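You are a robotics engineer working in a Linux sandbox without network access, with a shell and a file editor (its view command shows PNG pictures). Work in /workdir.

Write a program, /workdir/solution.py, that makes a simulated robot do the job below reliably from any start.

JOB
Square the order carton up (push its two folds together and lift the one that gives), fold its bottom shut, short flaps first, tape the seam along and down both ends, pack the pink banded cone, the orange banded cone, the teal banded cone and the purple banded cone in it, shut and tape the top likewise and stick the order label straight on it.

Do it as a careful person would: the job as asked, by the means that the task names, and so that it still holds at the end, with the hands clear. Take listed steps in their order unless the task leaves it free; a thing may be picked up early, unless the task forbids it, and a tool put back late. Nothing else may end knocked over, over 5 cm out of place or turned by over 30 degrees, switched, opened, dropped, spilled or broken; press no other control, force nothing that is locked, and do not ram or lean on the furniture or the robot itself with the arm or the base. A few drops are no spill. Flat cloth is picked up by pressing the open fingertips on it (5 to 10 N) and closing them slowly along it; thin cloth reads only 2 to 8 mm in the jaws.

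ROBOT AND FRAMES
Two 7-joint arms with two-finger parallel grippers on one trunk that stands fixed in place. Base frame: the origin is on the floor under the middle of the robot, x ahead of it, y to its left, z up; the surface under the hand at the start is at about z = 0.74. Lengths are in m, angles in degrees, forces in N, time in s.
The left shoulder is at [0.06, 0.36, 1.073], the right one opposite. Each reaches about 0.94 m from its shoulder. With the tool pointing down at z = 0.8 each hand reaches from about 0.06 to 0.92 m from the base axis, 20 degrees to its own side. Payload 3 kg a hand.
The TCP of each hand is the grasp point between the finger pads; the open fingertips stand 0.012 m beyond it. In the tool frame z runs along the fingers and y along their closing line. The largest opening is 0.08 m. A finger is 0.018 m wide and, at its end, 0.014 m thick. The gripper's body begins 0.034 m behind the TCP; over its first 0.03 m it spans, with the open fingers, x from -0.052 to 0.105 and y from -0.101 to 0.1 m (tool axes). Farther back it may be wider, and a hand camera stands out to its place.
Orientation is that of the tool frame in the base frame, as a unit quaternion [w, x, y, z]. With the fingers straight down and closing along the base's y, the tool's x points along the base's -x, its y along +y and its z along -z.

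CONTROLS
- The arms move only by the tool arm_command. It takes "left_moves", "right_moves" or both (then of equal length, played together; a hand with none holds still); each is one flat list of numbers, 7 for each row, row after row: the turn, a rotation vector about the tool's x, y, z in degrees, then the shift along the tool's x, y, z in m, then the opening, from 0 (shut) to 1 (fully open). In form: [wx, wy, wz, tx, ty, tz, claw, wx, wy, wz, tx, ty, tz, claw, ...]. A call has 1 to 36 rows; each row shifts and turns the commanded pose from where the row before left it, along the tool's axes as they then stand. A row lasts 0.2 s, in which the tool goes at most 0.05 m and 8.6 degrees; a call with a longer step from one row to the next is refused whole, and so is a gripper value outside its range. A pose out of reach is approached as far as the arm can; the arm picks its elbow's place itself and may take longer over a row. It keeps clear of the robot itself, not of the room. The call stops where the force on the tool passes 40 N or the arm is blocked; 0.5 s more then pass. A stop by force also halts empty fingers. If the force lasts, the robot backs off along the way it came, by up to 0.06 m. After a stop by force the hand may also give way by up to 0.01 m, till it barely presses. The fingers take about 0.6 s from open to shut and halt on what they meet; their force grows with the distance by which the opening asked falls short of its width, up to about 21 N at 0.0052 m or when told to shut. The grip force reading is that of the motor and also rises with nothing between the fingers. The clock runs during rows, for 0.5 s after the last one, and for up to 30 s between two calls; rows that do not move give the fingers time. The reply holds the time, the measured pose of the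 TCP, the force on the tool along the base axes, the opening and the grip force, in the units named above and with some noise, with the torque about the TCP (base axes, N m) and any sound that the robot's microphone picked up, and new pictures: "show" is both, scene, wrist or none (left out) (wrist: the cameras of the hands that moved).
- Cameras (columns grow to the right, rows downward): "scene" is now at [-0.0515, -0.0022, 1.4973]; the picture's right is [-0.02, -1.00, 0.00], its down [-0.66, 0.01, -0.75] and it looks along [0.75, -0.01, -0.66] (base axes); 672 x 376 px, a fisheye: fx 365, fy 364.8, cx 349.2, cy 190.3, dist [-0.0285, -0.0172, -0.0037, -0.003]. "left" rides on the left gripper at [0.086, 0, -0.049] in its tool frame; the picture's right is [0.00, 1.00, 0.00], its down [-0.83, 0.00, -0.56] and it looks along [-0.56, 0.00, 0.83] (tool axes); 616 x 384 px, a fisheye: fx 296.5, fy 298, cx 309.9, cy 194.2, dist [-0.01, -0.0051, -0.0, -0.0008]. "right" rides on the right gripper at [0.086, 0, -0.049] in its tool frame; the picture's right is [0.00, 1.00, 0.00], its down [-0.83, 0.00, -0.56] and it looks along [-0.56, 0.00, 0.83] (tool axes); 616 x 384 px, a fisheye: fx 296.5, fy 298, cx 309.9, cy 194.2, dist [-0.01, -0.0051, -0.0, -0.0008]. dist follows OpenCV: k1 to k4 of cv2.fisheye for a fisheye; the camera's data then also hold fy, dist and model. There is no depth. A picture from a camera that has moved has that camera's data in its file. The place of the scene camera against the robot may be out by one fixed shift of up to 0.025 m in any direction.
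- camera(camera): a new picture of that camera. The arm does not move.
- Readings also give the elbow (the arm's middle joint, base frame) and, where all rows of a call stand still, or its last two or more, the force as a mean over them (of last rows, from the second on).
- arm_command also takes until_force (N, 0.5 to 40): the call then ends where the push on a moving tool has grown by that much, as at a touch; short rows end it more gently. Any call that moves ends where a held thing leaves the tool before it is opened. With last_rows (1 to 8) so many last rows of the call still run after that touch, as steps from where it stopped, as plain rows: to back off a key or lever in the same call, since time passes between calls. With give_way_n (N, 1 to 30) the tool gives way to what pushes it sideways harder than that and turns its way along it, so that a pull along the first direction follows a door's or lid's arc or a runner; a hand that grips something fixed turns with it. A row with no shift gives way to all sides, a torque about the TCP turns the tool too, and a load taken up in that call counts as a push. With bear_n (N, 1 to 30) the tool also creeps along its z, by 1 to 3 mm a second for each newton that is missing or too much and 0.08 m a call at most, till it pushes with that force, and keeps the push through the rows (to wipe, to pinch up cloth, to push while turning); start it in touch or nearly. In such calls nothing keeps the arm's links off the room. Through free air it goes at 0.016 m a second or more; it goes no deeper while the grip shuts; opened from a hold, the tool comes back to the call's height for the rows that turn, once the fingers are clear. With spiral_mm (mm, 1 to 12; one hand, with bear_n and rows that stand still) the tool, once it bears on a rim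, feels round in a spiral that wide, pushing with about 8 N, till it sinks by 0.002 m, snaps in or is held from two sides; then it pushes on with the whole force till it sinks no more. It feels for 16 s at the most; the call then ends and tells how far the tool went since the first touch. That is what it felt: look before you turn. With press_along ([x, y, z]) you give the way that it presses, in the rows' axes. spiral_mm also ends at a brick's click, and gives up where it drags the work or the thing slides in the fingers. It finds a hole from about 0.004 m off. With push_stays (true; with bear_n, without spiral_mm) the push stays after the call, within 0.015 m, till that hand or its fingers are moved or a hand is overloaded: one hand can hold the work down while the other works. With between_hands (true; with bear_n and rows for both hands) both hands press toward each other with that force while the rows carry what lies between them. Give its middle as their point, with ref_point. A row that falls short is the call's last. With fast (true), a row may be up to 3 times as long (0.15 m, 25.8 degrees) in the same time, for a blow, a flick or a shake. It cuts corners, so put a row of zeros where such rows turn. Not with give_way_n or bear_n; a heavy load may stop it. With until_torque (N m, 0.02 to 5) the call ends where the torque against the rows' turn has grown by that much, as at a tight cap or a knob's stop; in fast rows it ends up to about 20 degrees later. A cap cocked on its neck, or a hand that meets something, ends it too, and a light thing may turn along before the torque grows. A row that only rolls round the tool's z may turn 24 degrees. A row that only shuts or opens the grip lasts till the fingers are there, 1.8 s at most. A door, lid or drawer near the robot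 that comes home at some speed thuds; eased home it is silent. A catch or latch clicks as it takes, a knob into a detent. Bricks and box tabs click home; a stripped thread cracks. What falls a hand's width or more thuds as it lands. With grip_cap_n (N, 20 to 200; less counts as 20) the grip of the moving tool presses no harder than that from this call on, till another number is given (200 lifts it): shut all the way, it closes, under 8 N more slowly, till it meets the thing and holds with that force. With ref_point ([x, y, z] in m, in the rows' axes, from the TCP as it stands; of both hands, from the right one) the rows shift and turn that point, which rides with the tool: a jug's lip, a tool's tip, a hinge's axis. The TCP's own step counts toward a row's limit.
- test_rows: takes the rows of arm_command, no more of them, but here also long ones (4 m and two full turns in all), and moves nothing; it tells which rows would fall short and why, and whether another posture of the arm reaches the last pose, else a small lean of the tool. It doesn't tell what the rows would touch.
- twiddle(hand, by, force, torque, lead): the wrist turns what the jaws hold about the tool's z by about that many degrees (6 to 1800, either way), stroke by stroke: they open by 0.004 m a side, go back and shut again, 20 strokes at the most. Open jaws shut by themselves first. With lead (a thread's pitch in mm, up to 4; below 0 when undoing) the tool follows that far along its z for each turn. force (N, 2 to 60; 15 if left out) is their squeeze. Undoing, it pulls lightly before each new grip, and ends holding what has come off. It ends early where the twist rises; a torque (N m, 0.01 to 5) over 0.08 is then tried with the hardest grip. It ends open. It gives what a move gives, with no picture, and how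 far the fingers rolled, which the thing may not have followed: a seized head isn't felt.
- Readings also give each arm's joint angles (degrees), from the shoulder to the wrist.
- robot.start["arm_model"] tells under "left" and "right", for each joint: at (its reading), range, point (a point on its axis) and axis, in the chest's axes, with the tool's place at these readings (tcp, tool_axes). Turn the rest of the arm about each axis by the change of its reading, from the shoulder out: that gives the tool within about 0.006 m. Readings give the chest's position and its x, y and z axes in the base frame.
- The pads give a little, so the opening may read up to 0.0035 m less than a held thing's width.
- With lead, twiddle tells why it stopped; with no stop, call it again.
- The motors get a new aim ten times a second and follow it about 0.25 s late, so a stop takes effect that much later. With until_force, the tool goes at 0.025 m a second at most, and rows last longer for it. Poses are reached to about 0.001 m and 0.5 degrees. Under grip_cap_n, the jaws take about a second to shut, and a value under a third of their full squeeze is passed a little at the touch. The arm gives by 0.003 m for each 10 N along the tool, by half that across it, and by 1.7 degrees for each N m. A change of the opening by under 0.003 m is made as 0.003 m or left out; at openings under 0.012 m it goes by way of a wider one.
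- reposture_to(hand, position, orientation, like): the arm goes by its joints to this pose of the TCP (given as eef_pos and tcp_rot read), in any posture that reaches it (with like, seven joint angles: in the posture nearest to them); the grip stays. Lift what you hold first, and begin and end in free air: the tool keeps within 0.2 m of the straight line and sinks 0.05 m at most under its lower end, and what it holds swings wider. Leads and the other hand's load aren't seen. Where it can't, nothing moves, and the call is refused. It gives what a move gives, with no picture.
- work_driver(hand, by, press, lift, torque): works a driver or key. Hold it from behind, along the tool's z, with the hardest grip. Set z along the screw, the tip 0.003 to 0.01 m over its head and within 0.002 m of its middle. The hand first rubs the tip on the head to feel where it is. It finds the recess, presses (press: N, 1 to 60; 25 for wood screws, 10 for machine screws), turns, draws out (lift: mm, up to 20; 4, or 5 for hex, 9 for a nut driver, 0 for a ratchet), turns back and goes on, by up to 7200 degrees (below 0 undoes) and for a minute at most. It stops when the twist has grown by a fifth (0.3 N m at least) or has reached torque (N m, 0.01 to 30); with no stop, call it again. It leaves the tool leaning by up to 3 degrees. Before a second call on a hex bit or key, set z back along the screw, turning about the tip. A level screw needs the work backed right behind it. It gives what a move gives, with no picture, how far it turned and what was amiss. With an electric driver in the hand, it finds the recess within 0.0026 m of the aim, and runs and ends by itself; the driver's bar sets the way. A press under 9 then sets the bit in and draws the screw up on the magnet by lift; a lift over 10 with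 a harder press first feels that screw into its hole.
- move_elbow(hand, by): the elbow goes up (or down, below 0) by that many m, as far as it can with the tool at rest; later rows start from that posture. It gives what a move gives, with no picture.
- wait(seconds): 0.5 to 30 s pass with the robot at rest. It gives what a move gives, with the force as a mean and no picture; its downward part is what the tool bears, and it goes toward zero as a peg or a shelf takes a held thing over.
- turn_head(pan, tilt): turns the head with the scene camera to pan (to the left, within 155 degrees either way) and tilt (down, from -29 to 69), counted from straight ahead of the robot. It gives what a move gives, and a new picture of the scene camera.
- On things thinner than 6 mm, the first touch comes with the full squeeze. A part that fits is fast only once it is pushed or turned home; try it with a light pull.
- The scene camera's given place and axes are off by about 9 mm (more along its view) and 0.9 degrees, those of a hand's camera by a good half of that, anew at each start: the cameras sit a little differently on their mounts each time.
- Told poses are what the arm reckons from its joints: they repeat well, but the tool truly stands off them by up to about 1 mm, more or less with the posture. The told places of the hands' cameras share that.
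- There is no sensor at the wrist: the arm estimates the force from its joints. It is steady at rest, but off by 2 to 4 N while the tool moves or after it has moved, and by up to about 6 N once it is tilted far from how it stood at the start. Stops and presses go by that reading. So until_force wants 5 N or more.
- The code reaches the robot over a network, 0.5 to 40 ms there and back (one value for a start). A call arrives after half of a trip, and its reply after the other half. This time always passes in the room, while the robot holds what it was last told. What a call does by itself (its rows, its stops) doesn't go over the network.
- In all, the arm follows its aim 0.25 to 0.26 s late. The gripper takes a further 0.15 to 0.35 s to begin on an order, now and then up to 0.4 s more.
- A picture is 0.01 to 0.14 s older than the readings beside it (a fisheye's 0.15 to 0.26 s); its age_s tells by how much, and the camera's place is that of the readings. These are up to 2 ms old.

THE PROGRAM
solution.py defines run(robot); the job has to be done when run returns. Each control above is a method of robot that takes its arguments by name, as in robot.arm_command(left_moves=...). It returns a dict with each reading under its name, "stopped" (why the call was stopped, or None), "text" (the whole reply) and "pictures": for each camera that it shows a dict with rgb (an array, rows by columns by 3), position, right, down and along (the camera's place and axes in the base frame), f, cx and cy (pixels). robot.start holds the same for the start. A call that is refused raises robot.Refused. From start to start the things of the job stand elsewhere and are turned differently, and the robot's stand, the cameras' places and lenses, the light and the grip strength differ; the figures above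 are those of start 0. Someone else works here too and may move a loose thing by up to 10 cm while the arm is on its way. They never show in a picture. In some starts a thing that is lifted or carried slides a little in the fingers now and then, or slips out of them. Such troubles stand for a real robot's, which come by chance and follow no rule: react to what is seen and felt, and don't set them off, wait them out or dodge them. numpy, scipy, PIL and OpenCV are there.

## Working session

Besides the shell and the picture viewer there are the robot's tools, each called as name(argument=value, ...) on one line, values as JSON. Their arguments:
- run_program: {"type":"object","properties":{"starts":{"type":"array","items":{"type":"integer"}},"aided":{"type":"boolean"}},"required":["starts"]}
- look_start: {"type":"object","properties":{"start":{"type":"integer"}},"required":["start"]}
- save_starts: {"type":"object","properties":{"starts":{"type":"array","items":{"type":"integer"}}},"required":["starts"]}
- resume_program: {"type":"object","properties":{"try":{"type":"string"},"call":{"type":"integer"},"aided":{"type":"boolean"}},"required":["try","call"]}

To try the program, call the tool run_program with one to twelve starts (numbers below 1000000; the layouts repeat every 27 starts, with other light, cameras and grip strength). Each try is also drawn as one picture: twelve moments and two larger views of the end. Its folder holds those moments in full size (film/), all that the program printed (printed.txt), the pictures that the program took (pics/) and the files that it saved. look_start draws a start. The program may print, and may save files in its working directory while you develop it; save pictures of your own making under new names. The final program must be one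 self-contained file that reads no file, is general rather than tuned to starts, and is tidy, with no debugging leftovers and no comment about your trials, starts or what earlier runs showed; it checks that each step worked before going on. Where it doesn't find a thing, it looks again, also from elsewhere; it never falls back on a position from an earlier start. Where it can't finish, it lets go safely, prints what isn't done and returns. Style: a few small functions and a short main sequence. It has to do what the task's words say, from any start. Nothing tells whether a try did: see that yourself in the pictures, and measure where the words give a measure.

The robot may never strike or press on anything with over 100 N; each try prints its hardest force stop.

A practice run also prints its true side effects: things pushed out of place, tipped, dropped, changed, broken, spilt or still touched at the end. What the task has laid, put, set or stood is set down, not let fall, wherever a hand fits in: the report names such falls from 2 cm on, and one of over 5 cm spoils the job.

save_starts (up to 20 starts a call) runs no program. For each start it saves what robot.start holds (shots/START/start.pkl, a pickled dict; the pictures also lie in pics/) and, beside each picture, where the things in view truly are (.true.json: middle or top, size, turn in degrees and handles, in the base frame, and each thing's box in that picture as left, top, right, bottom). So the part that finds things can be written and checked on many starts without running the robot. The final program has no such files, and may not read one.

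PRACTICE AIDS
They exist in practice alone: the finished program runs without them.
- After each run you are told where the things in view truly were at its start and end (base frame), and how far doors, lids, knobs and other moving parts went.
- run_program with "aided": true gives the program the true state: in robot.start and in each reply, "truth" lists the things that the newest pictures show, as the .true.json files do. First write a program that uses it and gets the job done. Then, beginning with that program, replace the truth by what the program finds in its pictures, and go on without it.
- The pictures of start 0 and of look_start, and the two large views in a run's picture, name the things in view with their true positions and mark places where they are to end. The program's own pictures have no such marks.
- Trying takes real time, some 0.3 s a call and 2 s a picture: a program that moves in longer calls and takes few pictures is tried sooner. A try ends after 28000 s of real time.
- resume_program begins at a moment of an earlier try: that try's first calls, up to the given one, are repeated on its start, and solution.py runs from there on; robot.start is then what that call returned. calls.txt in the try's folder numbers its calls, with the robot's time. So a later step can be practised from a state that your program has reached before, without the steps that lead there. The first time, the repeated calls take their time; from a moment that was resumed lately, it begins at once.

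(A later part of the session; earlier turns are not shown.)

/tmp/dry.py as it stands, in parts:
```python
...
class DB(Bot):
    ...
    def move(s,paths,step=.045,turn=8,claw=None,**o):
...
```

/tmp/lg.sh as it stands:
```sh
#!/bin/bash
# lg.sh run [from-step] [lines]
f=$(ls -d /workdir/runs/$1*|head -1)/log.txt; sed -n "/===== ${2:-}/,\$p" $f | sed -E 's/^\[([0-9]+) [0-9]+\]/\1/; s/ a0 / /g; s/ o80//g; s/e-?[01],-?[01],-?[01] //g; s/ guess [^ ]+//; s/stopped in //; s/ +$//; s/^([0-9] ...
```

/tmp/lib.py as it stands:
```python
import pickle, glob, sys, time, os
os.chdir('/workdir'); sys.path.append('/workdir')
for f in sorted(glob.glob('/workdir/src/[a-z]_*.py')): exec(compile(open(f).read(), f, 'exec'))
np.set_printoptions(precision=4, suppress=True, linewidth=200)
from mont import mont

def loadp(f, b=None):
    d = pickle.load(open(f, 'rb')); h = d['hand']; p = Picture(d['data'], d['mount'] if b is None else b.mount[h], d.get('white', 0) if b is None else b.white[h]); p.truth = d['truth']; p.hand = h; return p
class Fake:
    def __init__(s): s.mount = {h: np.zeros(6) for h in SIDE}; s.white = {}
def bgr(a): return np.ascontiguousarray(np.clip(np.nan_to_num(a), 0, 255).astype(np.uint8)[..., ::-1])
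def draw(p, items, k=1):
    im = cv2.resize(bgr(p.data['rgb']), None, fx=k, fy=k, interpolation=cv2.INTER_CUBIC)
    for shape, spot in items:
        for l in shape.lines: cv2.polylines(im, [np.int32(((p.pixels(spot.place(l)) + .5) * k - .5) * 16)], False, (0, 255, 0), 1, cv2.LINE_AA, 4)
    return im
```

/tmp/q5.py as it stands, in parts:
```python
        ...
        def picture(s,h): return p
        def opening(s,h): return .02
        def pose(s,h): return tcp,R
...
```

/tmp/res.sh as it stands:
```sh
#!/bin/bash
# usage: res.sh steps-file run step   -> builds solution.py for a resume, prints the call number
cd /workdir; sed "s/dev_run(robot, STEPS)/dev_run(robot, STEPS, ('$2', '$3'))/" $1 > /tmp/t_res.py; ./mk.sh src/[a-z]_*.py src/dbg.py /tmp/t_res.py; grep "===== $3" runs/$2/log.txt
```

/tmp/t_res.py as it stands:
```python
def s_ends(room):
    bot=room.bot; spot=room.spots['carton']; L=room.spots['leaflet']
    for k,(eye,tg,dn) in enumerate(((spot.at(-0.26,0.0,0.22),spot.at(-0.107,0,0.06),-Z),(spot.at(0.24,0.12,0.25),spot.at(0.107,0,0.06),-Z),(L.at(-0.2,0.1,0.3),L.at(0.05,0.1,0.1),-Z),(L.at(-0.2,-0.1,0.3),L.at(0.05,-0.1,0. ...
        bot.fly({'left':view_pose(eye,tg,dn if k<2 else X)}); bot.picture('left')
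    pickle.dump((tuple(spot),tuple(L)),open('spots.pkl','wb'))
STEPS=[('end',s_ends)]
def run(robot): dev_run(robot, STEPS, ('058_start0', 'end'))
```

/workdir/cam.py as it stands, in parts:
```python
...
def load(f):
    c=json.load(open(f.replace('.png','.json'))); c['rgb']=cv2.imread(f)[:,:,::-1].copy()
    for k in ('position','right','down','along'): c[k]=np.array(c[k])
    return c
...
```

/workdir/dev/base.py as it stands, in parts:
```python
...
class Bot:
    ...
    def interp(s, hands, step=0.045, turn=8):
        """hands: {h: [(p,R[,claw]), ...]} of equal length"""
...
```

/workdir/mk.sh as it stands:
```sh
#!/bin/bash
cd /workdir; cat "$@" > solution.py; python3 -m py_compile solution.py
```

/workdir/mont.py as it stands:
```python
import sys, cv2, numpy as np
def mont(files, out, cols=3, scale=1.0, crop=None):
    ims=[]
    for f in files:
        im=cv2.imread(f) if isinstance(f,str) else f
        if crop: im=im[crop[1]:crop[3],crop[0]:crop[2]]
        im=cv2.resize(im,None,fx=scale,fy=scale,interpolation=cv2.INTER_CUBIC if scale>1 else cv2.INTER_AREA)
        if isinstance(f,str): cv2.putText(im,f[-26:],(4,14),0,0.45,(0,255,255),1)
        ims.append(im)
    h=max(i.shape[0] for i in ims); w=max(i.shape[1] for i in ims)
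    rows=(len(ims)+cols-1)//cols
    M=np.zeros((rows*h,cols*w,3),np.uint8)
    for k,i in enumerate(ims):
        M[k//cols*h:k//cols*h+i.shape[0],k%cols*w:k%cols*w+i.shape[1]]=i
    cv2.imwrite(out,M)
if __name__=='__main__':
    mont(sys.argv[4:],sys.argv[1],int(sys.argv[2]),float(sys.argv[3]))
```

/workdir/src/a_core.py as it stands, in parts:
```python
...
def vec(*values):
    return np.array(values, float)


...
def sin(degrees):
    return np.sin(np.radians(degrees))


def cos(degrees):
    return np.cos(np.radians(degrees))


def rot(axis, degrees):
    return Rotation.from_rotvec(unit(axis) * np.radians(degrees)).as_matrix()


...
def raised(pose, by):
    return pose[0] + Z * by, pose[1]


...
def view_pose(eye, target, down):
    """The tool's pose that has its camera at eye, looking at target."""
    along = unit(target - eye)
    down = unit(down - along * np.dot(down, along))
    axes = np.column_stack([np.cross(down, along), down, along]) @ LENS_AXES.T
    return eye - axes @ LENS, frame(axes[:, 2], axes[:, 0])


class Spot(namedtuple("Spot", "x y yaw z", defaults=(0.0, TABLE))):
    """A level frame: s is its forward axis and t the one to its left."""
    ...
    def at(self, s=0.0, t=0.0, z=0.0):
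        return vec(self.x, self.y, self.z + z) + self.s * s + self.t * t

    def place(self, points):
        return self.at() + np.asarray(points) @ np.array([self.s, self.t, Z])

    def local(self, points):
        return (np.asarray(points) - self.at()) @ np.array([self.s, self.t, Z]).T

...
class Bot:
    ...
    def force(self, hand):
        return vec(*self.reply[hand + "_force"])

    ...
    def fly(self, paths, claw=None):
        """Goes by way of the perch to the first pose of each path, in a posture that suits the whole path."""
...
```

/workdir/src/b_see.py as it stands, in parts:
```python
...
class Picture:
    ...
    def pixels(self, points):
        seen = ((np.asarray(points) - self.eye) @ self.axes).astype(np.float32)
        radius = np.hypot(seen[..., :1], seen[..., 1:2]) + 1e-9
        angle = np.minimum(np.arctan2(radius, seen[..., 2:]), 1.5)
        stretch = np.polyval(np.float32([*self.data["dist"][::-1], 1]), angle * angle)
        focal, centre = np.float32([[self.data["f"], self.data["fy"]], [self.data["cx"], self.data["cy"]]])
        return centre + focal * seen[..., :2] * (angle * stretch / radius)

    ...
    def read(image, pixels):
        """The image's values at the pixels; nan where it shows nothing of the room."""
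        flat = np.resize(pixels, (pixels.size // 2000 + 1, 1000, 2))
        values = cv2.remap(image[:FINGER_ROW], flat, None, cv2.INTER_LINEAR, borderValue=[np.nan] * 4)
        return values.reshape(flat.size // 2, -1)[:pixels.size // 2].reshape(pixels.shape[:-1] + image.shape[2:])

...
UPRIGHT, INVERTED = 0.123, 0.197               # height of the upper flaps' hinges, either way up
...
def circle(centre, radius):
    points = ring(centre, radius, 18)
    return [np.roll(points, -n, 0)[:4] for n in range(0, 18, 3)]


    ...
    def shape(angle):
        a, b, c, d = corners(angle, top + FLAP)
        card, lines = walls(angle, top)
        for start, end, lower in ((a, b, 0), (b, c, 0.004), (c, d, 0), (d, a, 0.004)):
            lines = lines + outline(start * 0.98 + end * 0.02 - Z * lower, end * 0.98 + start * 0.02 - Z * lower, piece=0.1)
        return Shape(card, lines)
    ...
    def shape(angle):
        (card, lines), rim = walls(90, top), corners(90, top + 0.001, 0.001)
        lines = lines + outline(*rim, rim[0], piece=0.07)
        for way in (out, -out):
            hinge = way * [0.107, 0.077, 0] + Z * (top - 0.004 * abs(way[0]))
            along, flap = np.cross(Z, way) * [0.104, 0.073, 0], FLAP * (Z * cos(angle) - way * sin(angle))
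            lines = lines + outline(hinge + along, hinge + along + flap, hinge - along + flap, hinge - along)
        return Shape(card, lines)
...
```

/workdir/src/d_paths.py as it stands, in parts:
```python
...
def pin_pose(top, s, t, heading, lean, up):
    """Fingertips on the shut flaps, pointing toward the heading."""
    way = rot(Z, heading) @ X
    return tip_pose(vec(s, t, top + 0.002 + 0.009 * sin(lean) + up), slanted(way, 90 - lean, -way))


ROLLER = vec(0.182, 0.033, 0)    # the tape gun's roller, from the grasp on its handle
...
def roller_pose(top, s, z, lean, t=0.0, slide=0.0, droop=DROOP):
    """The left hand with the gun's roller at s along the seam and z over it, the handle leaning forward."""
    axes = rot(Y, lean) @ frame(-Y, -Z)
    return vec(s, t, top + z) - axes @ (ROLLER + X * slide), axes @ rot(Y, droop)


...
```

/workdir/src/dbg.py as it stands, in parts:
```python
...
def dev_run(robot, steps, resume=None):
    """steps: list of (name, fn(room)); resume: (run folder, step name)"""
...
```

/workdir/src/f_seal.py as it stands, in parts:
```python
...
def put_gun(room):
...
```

resume_program(try="058_start0", call=511)

```text
start 0: the program ran to its end; ended at 935 s after 20 calls; force stops 0; side effects: none; picture: runs/059_start0/film.png
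truly, at the start (base frame, m): pink banded cone middle [0.464, -0.086, 0.787], turned -110.0 degrees; order carton inside top [0.523, 0.246, 0.818], turned -102.0 degrees; orange banded cone middle [0.514, -0.206, 0.787], turned 45.0 degrees; teal banded cone middle [0.559, -0.075, 0.787], turned 72.0 degrees; purple banded cone middle [0.384, -0.12, 0.787], turned 94.0 degrees; order label middle [0.684, -0.153, 0.815], turned -90.0 degrees; label feeder middle [0.71, -0.153, 0.777], turned -90.0 degrees; order carton left bottom flap middle [0.49, 0.284, 0.748], turned to 0.0 degrees (shut 90.0, open 0.0); order carton left wall middle [0.583, 0.264, 0.748], turned to 2.0 degrees (shut 90.0, open 0.0); red tape gun middle [0.549, 0.434, 0.769], turned 1.0 degrees; order carton front bottom flap middle [0.48, 0.255, 0.742], turned to 0.0 degrees (shut 90.0, open 0.0); order carton left top flap middle [0.676, 0.244, 0.748], turned to 0.0 degrees (shut 90.0, open 0.0); order carton front top flap middle [0.673, 0.214, 0.742], turned to 0.0 degrees (shut 90.0, open 0.0); order carton back wall middle [0.545, 0.088, 0.751], turned to 178.0 degrees (shut 90.0, open 0.0); order carton back bottom flap middle [0.449, 0.109, 0.751], turned to 0.0 degrees (shut 90.0, open 0.0); order carton right bottom flap middle [0.446, 0.079, 0.744], turned to -0.0 degrees (shut 90.0, open 0.0)
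truly, at the end (base frame, m): order carton middle [0.487, 0.093, 0.802], turned -2.0 degrees; order label middle [0.487, -0.022, 0.865], turned -93.0 degrees; order carton right top flap middle [0.551, 0.015, 0.859], turned to 90.0 degrees (shut 90.0, open 0.0); order carton right wall middle [0.589, 0.013, 0.802], turned to 91.6 degrees (shut 90.0, open 0.0); leaflet middle [0.956, 0.132, 0.873], turned -105.0 degrees; order carton front top flap middle [0.485, 0.055, 0.863], turned to 90.1 degrees (shut 90.0, open 0.0); order carton back top flap middle [0.479, -0.022, 0.863], turned to 90.3 degrees (shut 90.0, open 0.0); label feeder middle [0.71, -0.153, 0.777], turned -90.0 degrees; order carton left top flap middle [0.413, 0.017, 0.859], turned to 90.0 degrees (shut 90.0, open 0.0); order carton back wall middle [0.477, -0.061, 0.802], turned to 88.4 degrees (shut 90.0, open 0.0); order carton left wall middle [0.375, 0.02, 0.802], turned to 91.6 degrees (shut 90.0, open 0.0)
truly, parts that move: order carton left bottom flap turns from 90 (shut) to 0 (open) degrees: 0 at the start, 0 to 89.8 on the way, 89.7 at the end; order carton left wall turns from 90 (shut) to 0 (open) degrees: 2 at the start, 2 to 92.3 on the way, 91.6 at the end; order carton front bottom flap turns from 90 (shut) to 0 (open) degrees: 0 at the start, 0 to 90.1 on the way, 90 at the end; order carton left top flap turns from 90 (shut) to 0 (open) degrees: 0 at the start, -23.2 to 91.1 on the way, 90 at the end; order carton front top flap turns from 90 (shut) to 0 (open) degrees: 0 at the start, -48.9 to 90.4 on the way, 90.1 at the end; order carton back wall turns from 90 (shut) to 0 (open) degrees: 178 at the start, 87.7 to 178 on the way, 88.4 at the end; order carton back bottom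 flap turns from 90 (shut) to 0 (open) degrees: 0 at the start, 0 to 0 on the way, 0 at the end; order carton right bottom flap turns from 90 (shut) to 0 (open) degrees: -0 at the start, -0 to 89.8 on the way, 89.7 at the end
```

```bash
cd /workdir; cat > /tmp/v1.py <<'E'
exec(open('/tmp/lib.py').read())
r=sys.argv[1]; fs=sorted(glob.glob('runs/%s/p0*.pkl'%r)); ps=[loadp(f) for f in fs]
spot,L=[Spot(*v) for v in pickle.load(open('runs/%s/spots.pkl'%r,'rb'))]
def rect(p,pts): return bgr(cv2.remap(np.asarray(p.data['rgb']),p.pixels(pts),None,cv2.INTER_CUBIC))
o=np.zeros((1000,1260,3),np.uint8)
for k,s in enumerate((-.108,.108)):
    t,z=np.meshgrid(np.arange(-.1,.1,.0005),np.arange(.14,-.02,-.0005)); im=rect(ps[k],spot.place(np.stack([0*t+s,t*np.sign(s),z],-1)))
    for zz in np.arange(0,.125,.01): cv2.line(im,(0,int((.14-zz)*2000)),(30,int((.14-zz)*2000)),(0,255,0))
    o[:im.shape[0],k*420:k*420+400]=im[:,:400]
t,z=np.meshgrid(np.arange(.22,-.22,-.0004),np.arange(.28,0,-.00042)); pts=L.place(np.stack([.51*z,t,z],-1))
a,b=rect(ps[2],pts),rect(ps[3],pts); a[:,550:]=b[:,550:]; o[330:330+a.shape[0],:a.shape[1]]=a
cv2.imwrite('v/a.png',o)
E
python3 /tmp/v1.py 059_start0; /tmp/lg.sh 059 end
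```

```text
===== end after call 511
519 s_ends/fly | l 675,106,938 e-31,0,42 F-3,1,-1 !q4,81,6,24,56,126,61
522 fly/clear | l 671,108,1123 e171,-163,-57 F-5,1,-3 !q0,69,20,24,54,130,77 | r 500,-270,1180 F0,2,-2 o0
```

View /workdir/v/a.png

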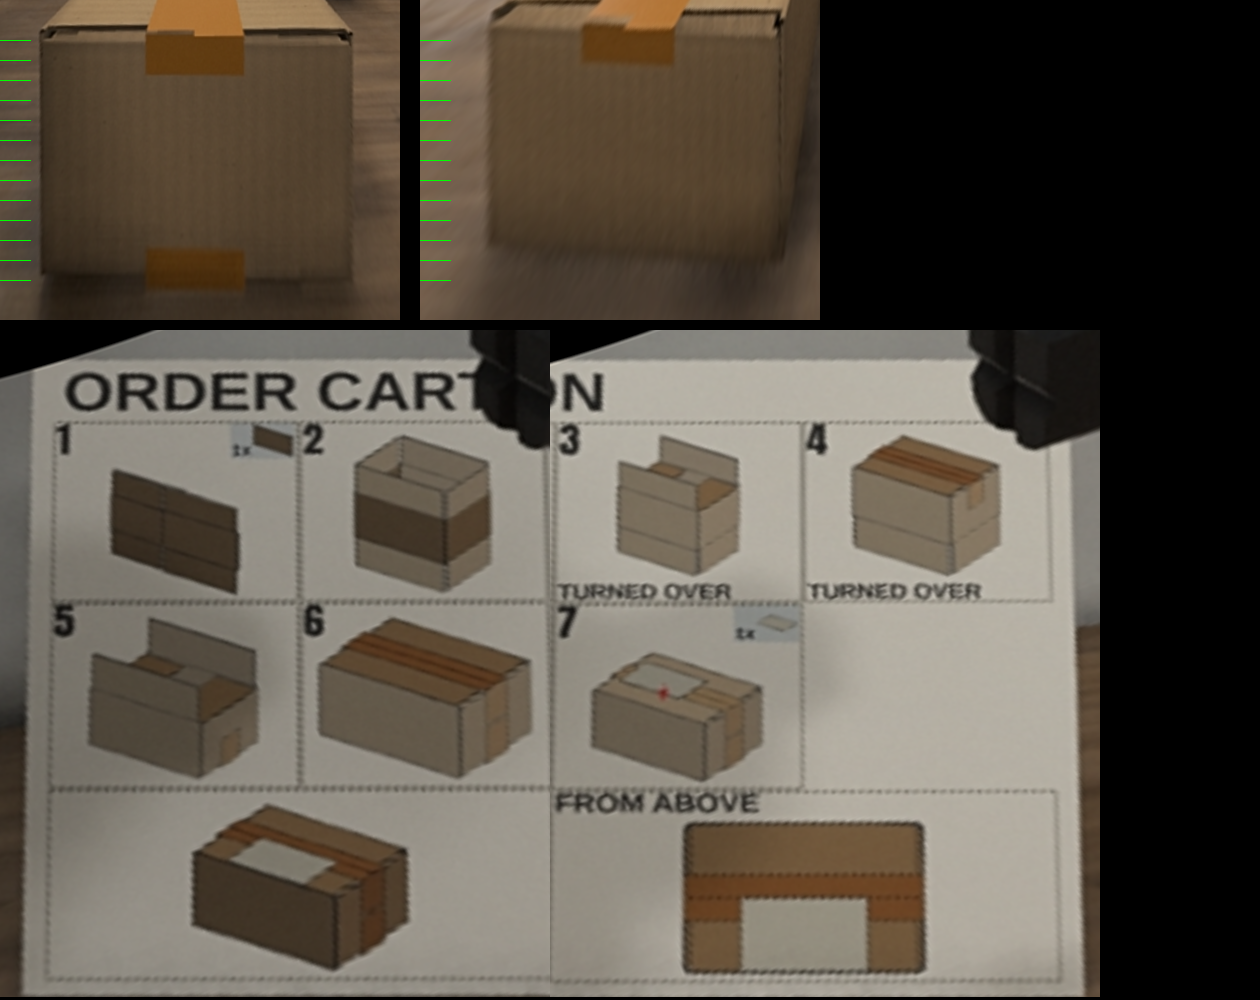

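```bash
cd /workdir; grep -n "def .*tape" -A38 dev/steps.py | head -90; sed -n '420,428p' runs/058_start0/calls.txt | cut -c1-150
```

```text
98:def tape(b,c,s,near=-8,far=52):
99-    t=np.cross(Z,s)
100-    def g(x,z,l,y=0): p,R=gun_pose(c+s*x+t*y+Z*z,t,l); return p,R@F180
101-    swing(b,'left',*g(-.02,.06,0,.16))
102-    b.go(left=[g(-.06,.04,0,.04),g(-.135,.03,near),g(-.135,-.055,near)]); b.mv('left',*g(-.113,-.055,near),step=.005); gs(b); qs(b)
103-    b.mv('left',*g(-.113,-.005,near),step=.005); gs(b)
104-    b.go(left=[g(-.104-.009*cd(a),-.001+.010*sd(a),near) for a in (30,60,90)]+[g(-.07,.009,near)],step=.005); gs(b); walls(b)
105-    p=b.aim['right'][0]; b.go(right=[(p+Z*.025,),pin(c,s,0,-.058,90,38,.02)]); walls(b); b.mv('right',*pin(c,s,0,-.058,90,38,-.011),step=.01); ff(b); qs(b)
106-    b.go(left=[g(0,.010,15),g(.09,.010,35),g(.105,.010,42)],step=.008); gs(b); walls(b)
107-    b.go(left=[g(.105+.010*sd(a),.010*cd(a),42+(far-42)*a/90) for a in (30,60,90)]+[g(.116,-.055,far)],step=.005); gs(b); qs(b); walls(b)
108-    b.mv('left',*g(.116,-.055,36),turn=3); gs(b)
109-    b.mv('left',*g(.135,-.055,40),step=.005); gs(b)
110-    b.mv('left',*g(.135,.05,25),step=.01); gs(b); walls(b)
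111-    b.mv('right',*pin(c,s,0,-.09,90,38,.08))
420 729.2 s arm_command
421 732.2 s reposture_to
422 733.3 s arm_command
423 734.3 s wait
424 734.3 s camera
425 737.0 s arm_command
426 738.0 s arm_command
427 738.7 s arm_command
428 739.4 s arm_command
```

```bash
cd /workdir; cat > /tmp/t3h.py <<'E'
def setup(room):
    bot=room.bot; room.spots['carton']=Spot(.483,.003,-5.3); bot.claw={'left':0,'right':1}; bot.pinning='right'; NCALL[0]=424
    bot.aim={'left':bot.pose('left'),'right':Spot(.483,.001,-5.6).pose(pin_pose(UPRIGHT,0.045,0,115,30,-0.011))}
    room.spots['gun']=Spot(.694,.389,1.6)
def feel(bot,spot,top,tag=''):
    p,R=bot.pose('left'); h=bot.heard; bot.heard=''
    loc=spot.local(p+R@rot(Y,-28.7)@ROLLER)-Z*top
    print(tag,'%.0f,%.0f'%(loc[0]*1e3,loc[2]*1e3),'F%.0f,%.0f'%(bot.force('left')@spot.s,bot.force('left')[2]),'T%.2f'%(vec(*bot.reply['left_torque'])@spot.t),h[6:],file=open('feel.txt','a'))
def s_ends(room):
    bot=room.bot; spot=room.spots['carton']; bot.pinning=None
    for k,(eye,tg,dn) in enumerate(((spot.at(-0.26,0.0,0.22),spot.at(-0.107,0,0.06),-Z),(spot.at(0.21,0.1,0.27),spot.at(0.107,0,0.06),-Z))):
        bot.fly({'left':view_pose(eye,tg,dn)}); bot.picture('left')
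    pickle.dump((tuple(spot),tuple(spot)),open('spots.pkl','wb'))
E
cat /tmp/t3h.py - > /tmp/t3.py <<'E'
def s_tape(room):
    setup(room); top=UPRIGHT; bot, spot, slip = room.bot, room.spots["carton"], dict(slide=0,droop=28.7)
    def poses(*places): return {"left": [spot.pose(roller_pose(top, *place, **slip)) for place in places]}
    def go(*places,tag='',**k):
        for p in places: bot.move(poses(p),**k); feel(bot,room.spots['carton'],top,tag)
    bot.move(poses((-0.02, 0.06, 0, 0.16), (-0.06, 0.04, 0, 0.04), (-0.135, 0.03, -3), (-0.135, -0.065, -3)))
    go(*[(s,-.065,-3) for s in (-.126,-.118,-.114,-.111,-.109)],step=.005,tag='in')
    go(*[(-.109,z,-3) for z in np.arange(-.06,-.004,.005)],step=.005,tag='up')
    corner = [(-0.102 - 0.007 * cos(a), 0.011 * sin(a) - 0.001, 12 * a / 90) for a in (30, 60, 90)]
    go(*corner, (-0.09, 0.0095, 12), (-0.08, 0.0095, 12), step=0.005,tag='corner')
    side_pin = [room.spots["carton"].pose(pin_pose(top, 0, -0.058, 90, 38, up)) for up in (0.02, -0.011, 0.06)]
    bot.move({"right": [raised(bot.aim["right"], 0.025), side_pin[0]]})
    bot.move({"right": side_pin[1]}, step=0.01)
    go(*[(s,.0095,np.interp(s,(-.08,0,.09,.105),(12,15,35,42))) for s in (-.06,-.04,-.02,0,.02,.04,.06,.08,.09,.105)],step=.008,tag='top')
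    go(*[(0.105 + 0.01 * sin(a), 0.0095 * cos(a), 42 + a / 9) for a in (30, 60, 90)],step=.005,tag='corner')
    go(*[(.115,z,52) for z in np.arange(-.005,-.066,-.005)],step=.005,tag='down')
    go(*[(.115,-.065,l) for l in (48,44,40,36)],turn=3,tag='tip')
    go((0.135, -0.065, 40), step=0.005)
    bot.move(poses((0.135, 0.05, 25), (0.02, 0.08, 0, 0.16)), step=0.02)
    bot.move({"right": side_pin[2]})
    bot.pinning = None; put_gun(room); s_ends(room)
STEPS=[('top',s_tape)]
def run(robot): dev_run(robot, STEPS)
E
/tmp/res.sh /tmp/t3.py 058_start0 top
cat > /tmp/v2.py <<'E'
exec(open('/tmp/lib.py').read())
r=glob.glob('runs/%s*'%sys.argv[1])[0]; fs=sorted(glob.glob(r+'/p0*s_ends*.pkl')); ps=[loadp(f) for f in fs]
spot,L=[Spot(*v) for v in pickle.load(open(r+'/spots.pkl','rb'))]
def rect(p,pts): return bgr(cv2.remap(np.asarray(p.data['rgb']),p.pixels(pts),None,cv2.INTER_CUBIC))
o=np.zeros((240,620,3),np.uint8)
for k,s in enumerate((-.108,.108)):
    t,z=np.meshgrid(np.arange(-150,150)/1500,np.arange(210,-30,-1)/1500); im=rect(ps[k],spot.place(np.stack([0*t+s,t*np.sign(s),z],-1)))
    for zz in np.arange(0,.125,.01): cv2.line(im,(0,int((.14-zz)*1500)),(20,int((.14-zz)*1500)),(0,255,0))
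    o[:,k*310:k*310+300]=im
cv2.imwrite('v/a.png',o)
E
```

```text
===== top after call 363
```

resume_program(try="058_start0", call=424)

```text
start 0: the program ran to its end; ended at 834 s after 77 calls; force stops 0; side effects: none; picture: runs/060_start0/film.png
truly, at the start (base frame, m): pink banded cone middle [0.464, -0.086, 0.787], turned -110.0 degrees; order carton inside top [0.523, 0.246, 0.818], turned -102.0 degrees; orange banded cone middle [0.514, -0.206, 0.787], turned 45.0 degrees; teal banded cone middle [0.559, -0.075, 0.787], turned 72.0 degrees; purple banded cone middle [0.384, -0.12, 0.787], turned 94.0 degrees; order label middle [0.684, -0.153, 0.815], turned -90.0 degrees; label feeder middle [0.71, -0.153, 0.777], turned -90.0 degrees; order carton left bottom flap middle [0.49, 0.284, 0.748], turned to 0.0 degrees (shut 90.0, open 0.0); order carton left wall middle [0.583, 0.264, 0.748], turned to 2.0 degrees (shut 90.0, open 0.0); red tape gun middle [0.549, 0.434, 0.769], turned 1.0 degrees; order carton front bottom flap middle [0.48, 0.255, 0.742], turned to 0.0 degrees (shut 90.0, open 0.0); order carton left top flap middle [0.676, 0.244, 0.748], turned to 0.0 degrees (shut 90.0, open 0.0); order carton front top flap middle [0.673, 0.214, 0.742], turned to 0.0 degrees (shut 90.0, open 0.0); order carton back wall middle [0.545, 0.088, 0.751], turned to 178.0 degrees (shut 90.0, open 0.0); order carton back bottom flap middle [0.449, 0.109, 0.751], turned to 0.0 degrees (shut 90.0, open 0.0); order carton right bottom flap middle [0.446, 0.079, 0.744], turned to -0.0 degrees (shut 90.0, open 0.0)
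truly, at the end (base frame, m): order carton middle [0.529, 0.074, 0.802], turned -6.0 degrees; pink banded cone middle [0.538, 0.042, 0.793], turned -111.0 degrees; orange banded cone middle [0.508, 0.014, 0.793], turned 45.0 degrees; teal banded cone middle [0.533, -0.022, 0.793], turned 71.0 degrees; purple banded cone middle [0.501, -0.049, 0.793], turned 91.0 degrees; order label middle [0.684, -0.153, 0.815], turned -90.0 degrees; order carton right top flap middle [0.588, -0.008, 0.86], turned to 89.0 degrees (shut 90.0, open 0.0); order carton front top flap middle [0.529, 0.078, 0.901], turned to -6.3 degrees (shut 90.0, open 0.0); order carton right wall middle [0.626, -0.013, 0.802], turned to 91.6 degrees (shut 90.0, open 0.0); order carton back top flap middle [0.513, -0.05, 0.888], turned to 49.2 degrees (shut 90.0, open 0.0); order carton right bottom flap middle [0.588, -0.008, 0.745], turned to 89.7 degrees (shut 90.0, open 0.0); order carton left top flap middle [0.451, 0.003, 0.86], turned to 88.2 degrees (shut 90.0, open 0.0); order carton back wall middle [0.51, -0.078, 0.802], turned to 88.4 degrees (shut 90.0, open 0.0); label feeder middle [0.71, -0.153, 0.777], turned -90.0 degrees; leaflet middle [0.956, 0.132, 0.873], turned -105.0 degrees; order carton left bottom flap middle [0.451, 0.003, 0.745], turned to 89.7 degrees (shut 90.0, open 0.0)
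truly, parts that move: order carton left bottom flap turns from 90 (shut) to 0 (open) degrees: 0 at the start, 0 to 89.8 on the way, 89.7 at the end; order carton left wall turns from 90 (shut) to 0 (open) degrees: 2 at the start, 2 to 92.3 on the way, 91.6 at the end; order carton front bottom flap turns from 90 (shut) to 0 (open) degrees: 0 at the start, 0 to 90.1 on the way, 90 at the end; order carton left top flap turns from 90 (shut) to 0 (open) degrees: 0 at the start, -23.2 to 92.1 on the way, 88.2 at the end; order carton front top flap turns from 90 (shut) to 0 (open) degrees: 0 at the start, -48.9 to 90.4 on the way, -6.3 at the end; order carton back wall turns from 90 (shut) to 0 (open) degrees: 178 at the start, 87.7 to 178 on the way, 88.4 at the end; order carton back bottom flap turns from 90 (shut) to 0 (open) degrees: 0 at the start, 0 to 0 on the way, 0 at the end; order carton right bottom flap turns from 90 (shut) to 0 (open) degrees: -0 at the start, -0 to 89.7 on the way, 89.7 at the end
```

```bash
cd /workdir; paste -sd'|' runs/060*/feel.txt; python3 /tmp/v2.py 060
```

```text
in -126,-65 F-4,-2 T-0.29 |in -119,-66 F-5,-1 T-0.04 |in -118,-67 F-7,-2 T0.16 |in -116,-67 F-9,-2 T0.27  rip|in -114,-66 F-8,-1 T0.26 |up -113,-62 F-7,-3 T0.38 |up -113,-57 F-7,-3 T0.28 |up -113,-51 F-7,-3 T0.22 |up -113,-47 F-7,-4 T0.36 |up -113,-41 F-7,-4 T0.32 |up -113,-37 F-7,-4 T0.36 |up -113,-32 F-7,-4 T0.32 |up -113,-26 F-7,-3 T0.30 |up -113,-22 F-8,-3 T0.36 |up -113,-16 F-6,-2 T0.40 |up -113,-12 F-8,-4 T0.36 |up -113,-6 F-7,-4 T0.19 |corner -110,4 F-7,-1 T0.10  snap, rip|corner -106,8 F-7,-1 T-0.05  rip|corner -104,11 F-7,2 T0.25 |corner -94,11 F-8,2 T0.39 |corner -88,12 F-26,8 T0.32 |top -66,10 F-7,2 T0.47  rip|top -41,13 F-5,6 T-0.10 |top -22,13 F-7,7 T-0.01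 |top -1,13 F-5,8 T0.10 |top 19,12 F-5,4 T-0.06 |top 38,11 F-4,4 T0.01 |top 59,11 F-6,3 T-0.02 |top 79,11 F-5,1 T-0.10 |top 89,11 F-4,2 T0.02 |top 104,11 F-4,2 T0.02 |corner 108,10 F-5,4 T0.21 |corner 111,8 F-4,6 T0.40 |corner 114,3 F-4,6 T0.43 |down 112,-2 F-2,3 T0.56 |down 112,-6 F-3,7 T0.62 |down 113,-10 F-3,6 T0.68 |down 112,-15 F-3,7 T0.63 |down 112,-21 F-4,5 T0.85 |down 113,-24 F-1,8 T0.78 |down 114,-28 F2,10 T0.70 |down 115,-33 F4,11 T0.63 |down 114,-36 F7,13 T0.85 |down 110,-43 F-4,8 T1.11 |down 110,-47 F-2,10 T1.03 |down 108,-52 F-3,8 T1.41 |down 108,-56 F-3,9 T1.48 |tip 108,-57 F-2,7 T1.39 |tip 108,-56 F-1,8 T1.69 |tip 106,-56 F-2,11 T1.61 |tip 105,-56 F-1,10 T1.75 | 128,-61 F-8,4 T0.94 
```

View /workdir/v/a.png

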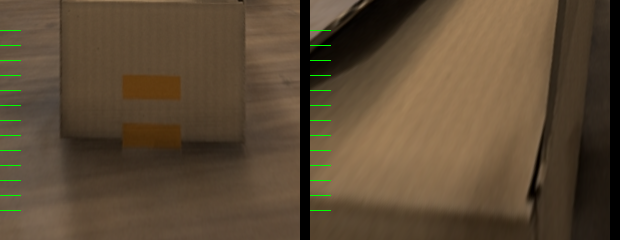

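```bash
cd /workdir; cat > /tmp/v3.py <<'E'
exec(open('/tmp/lib.py').read())
def rect(p,pts): return bgr(cv2.remap(np.asarray(p.data['rgb']),p.pixels(pts),None,cv2.INTER_CUBIC))
p=loadp('runs/058_start0/p052_take_gun.approach_left.pkl'); g=Spot(.694,.389,1.6)
s,t=np.meshgrid(np.arange(-600,100)/3500,np.arange(420,-130,-1)/3500); a=rect(p,g.place(np.stack([s,t,0*s+.055],-1)))
a=np.clip(a*1.6,0,255).astype(np.uint8); cv2.circle(a,(600,420),42,(0,255,0))
p=loadp(sorted(glob.glob('runs/060*/p0*s_ends*.pkl'))[0]); spot=Spot(.5195,-.004,-6.5)
t,z=np.meshgrid(np.arange(-150,150)/1500,np.arange(210,-30,-1)/1500); im=rect(p,spot.place(np.stack([0*t-.108,-t,z],-1)))
for zz in np.arange(0,.125,.01): cv2.line(im,(0,int((.14-zz)*1500)),(20,int((.14-zz)*1500)),(0,255,0))
o=np.zeros((790,1320,3),np.uint8); o[:550,:700]=a; o[550:,:300]=im
o[:384,704:]=bgr(loadp('runs/058_start0/p053_gun_slip.gun_slip_left.pkl').data['rgb']); o[390:774,704:]=bgr(loadp('runs/058_start0/p052_take_gun.approach_left.pkl').data['rgb'])
cv2.imwrite('v/a.png',o)
print([ (k,{a:b for a,b in v.items() if a!='box'}) for k,v in loadp('runs/058_start0/p052_take_gun.approach_left.pkl').truth.items() if 'gun' in k or 'tape' in k])
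E
python3 /tmp/v3.py
```

```text
[('red tape gun', {'name': 'red tape gun', 'centre': [0.551, 0.435, 0.769], 'size': [0.307, 0.125, 0.058], 'yaw': 1.0, 'tilt': 0, 'foot_top_z': [0.74, 0.798], 'handles': [[0.458, 0.416, 0.769]]})]
```

View /workdir/v/a.png

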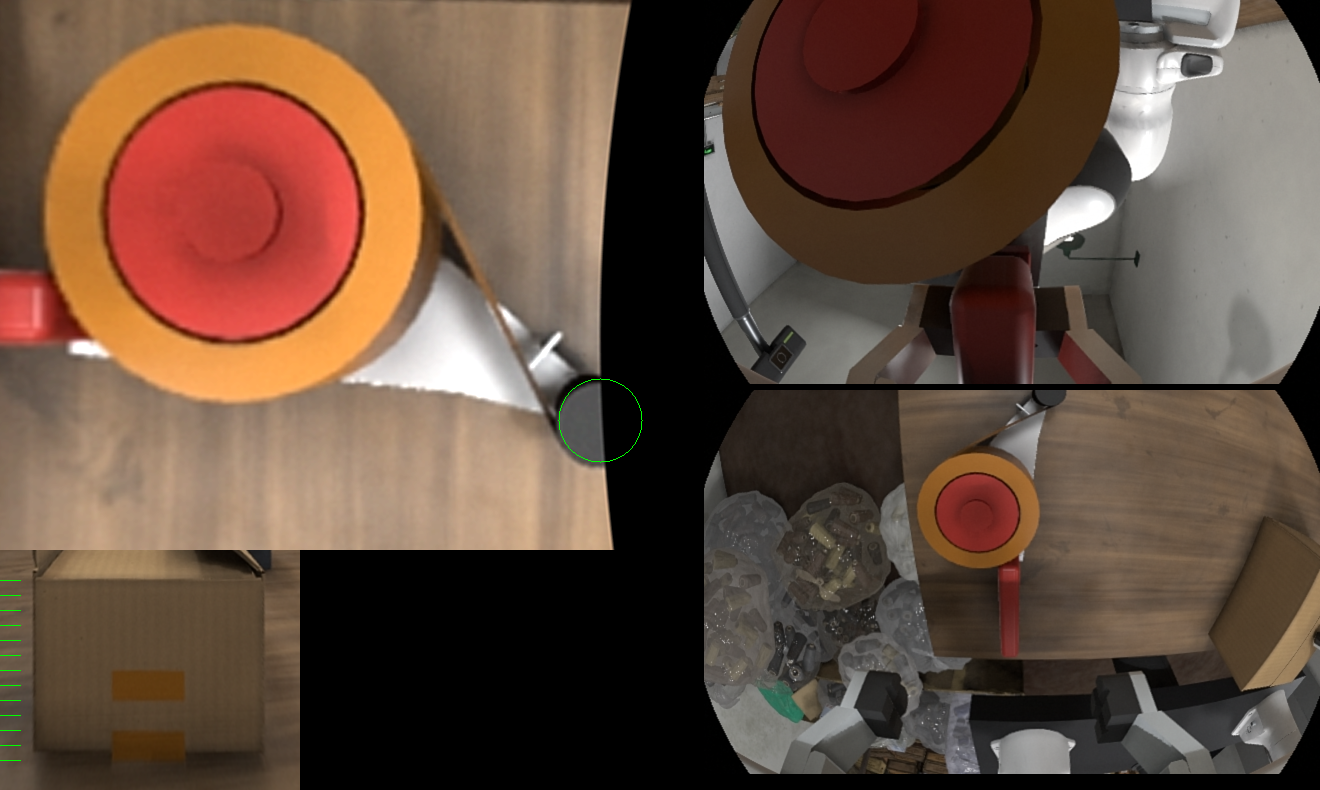

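```bash
cd /workdir; python3 - <<'E'
s=open('/tmp/t3h.py').read()
s=s.replace("""'T%.2f'%(vec(*bot.reply['left_torque'])@spot.t),h[6:],""","""'T%.2f'%(vec(*bot.reply['left_torque'])@spot.t),'o%.1f'%(bot.opening('left')*1e3),'R%.0f,%.0f'%(bot.force('right')@spot.s,bot.force('right')[2]),tru(bot,spot) if tag[-1:]=='*' else '',h[6:],""")
s+='''
def tru(bot,spot):
    NCALL[0]+=1; T={t['name']:t for t in bot.robot.camera(camera='scene').get('truth') or []}; out=''
    for n,t in T.items():
        if n=='order carton left wall': out+=' wall%.1f'%(spot.local(t['centre'])[0]*1e3)
        if n in('order carton front top flap','order carton back top flap'): out+=' %s%.0f@%.1f'%(n[13],t['now'],spot.local(t['centre'])[0]*1e3)
    return out
'''
open('/tmp/t3h.py','w').write(s)
E
cat /tmp/t3h.py - > /tmp/t3.py <<'E'
def s_tape(room):
    setup(room); top=UPRIGHT; bot, spot, slip = room.bot, room.spots["carton"], dict(slide=0,droop=28.7)
    def poses(*places): return {"left": [spot.pose(roller_pose(top, *place, **slip)) for place in places]}
    def go(*places,tag='',**k):
        for p in places: bot.move(poses(p),**k); feel(bot,room.spots['carton'],top,tag)
    bot.move(poses((-0.02, 0.06, 0, 0.16), (-0.06, 0.04, 0, 0.04), (-0.135, 0.03, -3), (-0.135, -0.05, -3)))
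    go(*[(s,-.05,-3) for s in (-.126,-.118,-.115,-.112,-.109,-.106,-.103,-.100)],step=.005,tag='in*')
    go(*[(-.100,z,-3) for z in (-.04,-.03,-.02,-.01)],step=.005,tag='up*')
STEPS=[('top',s_tape)]
def run(robot): dev_run(robot, STEPS)
E
/tmp/res.sh /tmp/t3.py 058_start0 top
```

```text
===== top after call 363
```

resume_program(try="058_start0", call=424, aided=true)

```text
start 0: the program ran to its end; ended at 747 s after 25 calls; force stops 0; side effects: order carton back top is still touched; order carton front top is still touched; order gun is still touched; picture: runs/061_start0/film.png
truly, at the start (base frame, m): pink banded cone middle [0.464, -0.086, 0.787], turned -110.0 degrees; order carton inside top [0.523, 0.246, 0.818], turned -102.0 degrees; orange banded cone middle [0.514, -0.206, 0.787], turned 45.0 degrees; teal banded cone middle [0.559, -0.075, 0.787], turned 72.0 degrees; purple banded cone middle [0.384, -0.12, 0.787], turned 94.0 degrees; order label middle [0.684, -0.153, 0.815], turned -90.0 degrees; label feeder middle [0.71, -0.153, 0.777], turned -90.0 degrees; order carton left bottom flap middle [0.49, 0.284, 0.748], turned to 0.0 degrees (shut 90.0, open 0.0); order carton left wall middle [0.583, 0.264, 0.748], turned to 2.0 degrees (shut 90.0, open 0.0); red tape gun middle [0.549, 0.434, 0.769], turned 1.0 degrees; order carton front bottom flap middle [0.48, 0.255, 0.742], turned to 0.0 degrees (shut 90.0, open 0.0); order carton left top flap middle [0.676, 0.244, 0.748], turned to 0.0 degrees (shut 90.0, open 0.0); order carton front top flap middle [0.673, 0.214, 0.742], turned to 0.0 degrees (shut 90.0, open 0.0); order carton back wall middle [0.545, 0.088, 0.751], turned to 178.0 degrees (shut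 90.0, open 0.0); order carton back bottom flap middle [0.449, 0.109, 0.751], turned to 0.0 degrees (shut 90.0, open 0.0); order carton right bottom flap middle [0.446, 0.079, 0.744], turned to -0.0 degrees (shut 90.0, open 0.0)
truly, at the end (base frame, m): order label middle [0.684, -0.153, 0.815], turned -90.0 degrees; order carton right top flap middle [0.554, -0.001, 0.858], turned to 91.2 degrees (shut 90.0, open 0.0); order carton back top flap middle [0.48, -0.034, 0.863], turned to 90.4 degrees (shut 90.0, open 0.0); order carton front top flap middle [0.491, 0.042, 0.863], turned to 90.4 degrees (shut 90.0, open 0.0); red tape gun middle [0.322, 0.017, 0.991], turned 137.0 degrees; order carton right wall middle [0.592, -0.006, 0.802], turned to 91.6 degrees (shut 90.0, open 0.0); order carton back wall middle [0.476, -0.073, 0.802], turned to 88.4 degrees (shut 90.0, open 0.0); order carton left wall middle [0.379, 0.013, 0.802], turned to 91.6 degrees (shut 90.0, open 0.0); label feeder middle [0.71, -0.153, 0.777], turned -90.0 degrees; leaflet middle [0.956, 0.132, 0.873], turned -105.0 degrees
truly, parts that move: order carton left bottom flap turns from 90 (shut) to 0 (open) degrees: 0 at the start, 0 to 0 on the way, 0 at the end; order carton left wall turns from 90 (shut) to 0 (open) degrees: 2 at the start, 2 to 91.6 on the way, 91.6 at the end; order carton front bottom flap turns from 90 (shut) to 0 (open) degrees: 0 at the start, 0 to 0 on the way, 0 at the end; order carton left top flap turns from 90 (shut) to 0 (open) degrees: 0 at the start, 0 to 90.9 on the way, 90.9 at the end; order carton front top flap turns from 90 (shut) to 0 (open) degrees: 0 at the start, 0 to 90.4 on the way, 90.4 at the end; order carton back wall turns from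 90 (shut) to 0 (open) degrees: 178 at the start, 88.4 to 178 on the way, 88.4 at the end; order carton back bottom flap turns from 90 (shut) to 0 (open) degrees: 0 at the start, 0 to 0 on the way, 0 at the end; order carton right bottom flap turns from 90 (shut) to 0 (open) degrees: -0 at the start, -0 to -0 on the way, -0 at the end
```

```bash
cd /workdir; cat runs/061*/feel.txt; ls runs/061*/pics | tail -3
```

```text
in* -125,-50 F-4,-2 T-0.34 o22.1 R-4,23  b90@0.5 f90@4.4 wall-104.5 
in* -118,-51 F-5,-2 T-0.15 o22.1 R-4,23  b90@0.5 f90@4.4 wall-104.5 
in* -118,-51 F-7,-1 T0.15 o22.1 R-6,24  b90@0.5 f90@4.4 wall-104.5 
in* -117,-51 F-9,-2 T0.19 o22.1 R-4,23  b90@0.5 f90@4.4 wall-104.5 
in* -114,-52 F-9,-2 T0.35 o22.4 R-3,22  b90@0.5 f90@4.4 wall-104.5  rip
in* -111,-52 F-9,-1 T0.34 o22.6 R-4,23  b90@0.5 f90@4.4 wall-104.5 
in* -108,-52 F-9,-2 T0.36 o22.9 R-4,23  b90@0.5 f90@4.4 wall-104.5 
in* -105,-51 F-8,-2 T0.39 o23.4 R-4,23  b90@0.5 f90@4.4 wall-104.5 
up* -105,-42 F-6,-3 T0.45 o23.4 R-3,23  b90@0.5 f90@4.4 wall-104.5 
up* -105,-32 F-8,-4 T0.30 o23.4 R-4,23  b90@0.5 f90@4.4 wall-104.5  rip
up* -104,-22 F-8,-4 T0.42 o23.4 R-4,23  b90@0.5 f90@4.4 wall-104.5 
up* -104,-12 F-7,-3 T0.54 o23.4 R-3,23  b90@0.4 f90@4.4 wall-104.5  rip
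510_scene.png
512_scene.json
512_scene.png
```

```bash
cd /workdir; ls runs/060*/film; /tmp/lg.sh 060 top 200 | sed -n '19,30p'; python3 -c "
from PIL import Image;import glob
f=sorted(glob.glob('runs/060*/film/*.png'))[:6]; o=Image.new('RGB',(1260,660))
for k,n in enumerate(f): o.paste(Image.open(n).crop((150,70,570,400)),(k%3*420,k//3*330))
o.save('v/a.png')"
```

```text
00_631s.png
01_667s.png
02_667s.png
03_704s.png
04_704s.png
05_741s.png
06_741s.png
07_781s.png
08_781s.png
09_822s.png
10_822s.png
11_834s.png
442 s_tape/go | l 331,16,1038 a1 F-7,3,-4 o22
443 s_tape/go | l 356,14,1052 a1 F-7,3,-1 o23  heard: snap, rip
444 s_tape/go | l 371,13,1056 a1 F-6,2,-1 o22  heard: rip
445 s_tape/go | l 388,11,1059 a1 F-7,2,2 o22
446 s_tape/go | l 398,10,1058 a1 F-8,2,2 o23
447 s_tape/go | l 404,11,1059 e-5,1,2 a1 F-25,12,8 o24
448 s_tape | r 478,-62,900 F1,2,-2  heard: rip
449 s_tape | r 478,-60,880 e1,2,11 a1 F-1,6,26
450 s_tape/go | l 432,8,1058 a2 F-7,3,2 o23
451 s_tape/go | l 455,6,1061 e2,0,3 a1 F-5,3,6 o24
452 s_tape/go | l 477,4,1060 e1,0,3 a1 F-7,2,7 o24
453 s_tape/go | l 500,2,1060 e2,0,3 a1 F-5,2,8 o24
```

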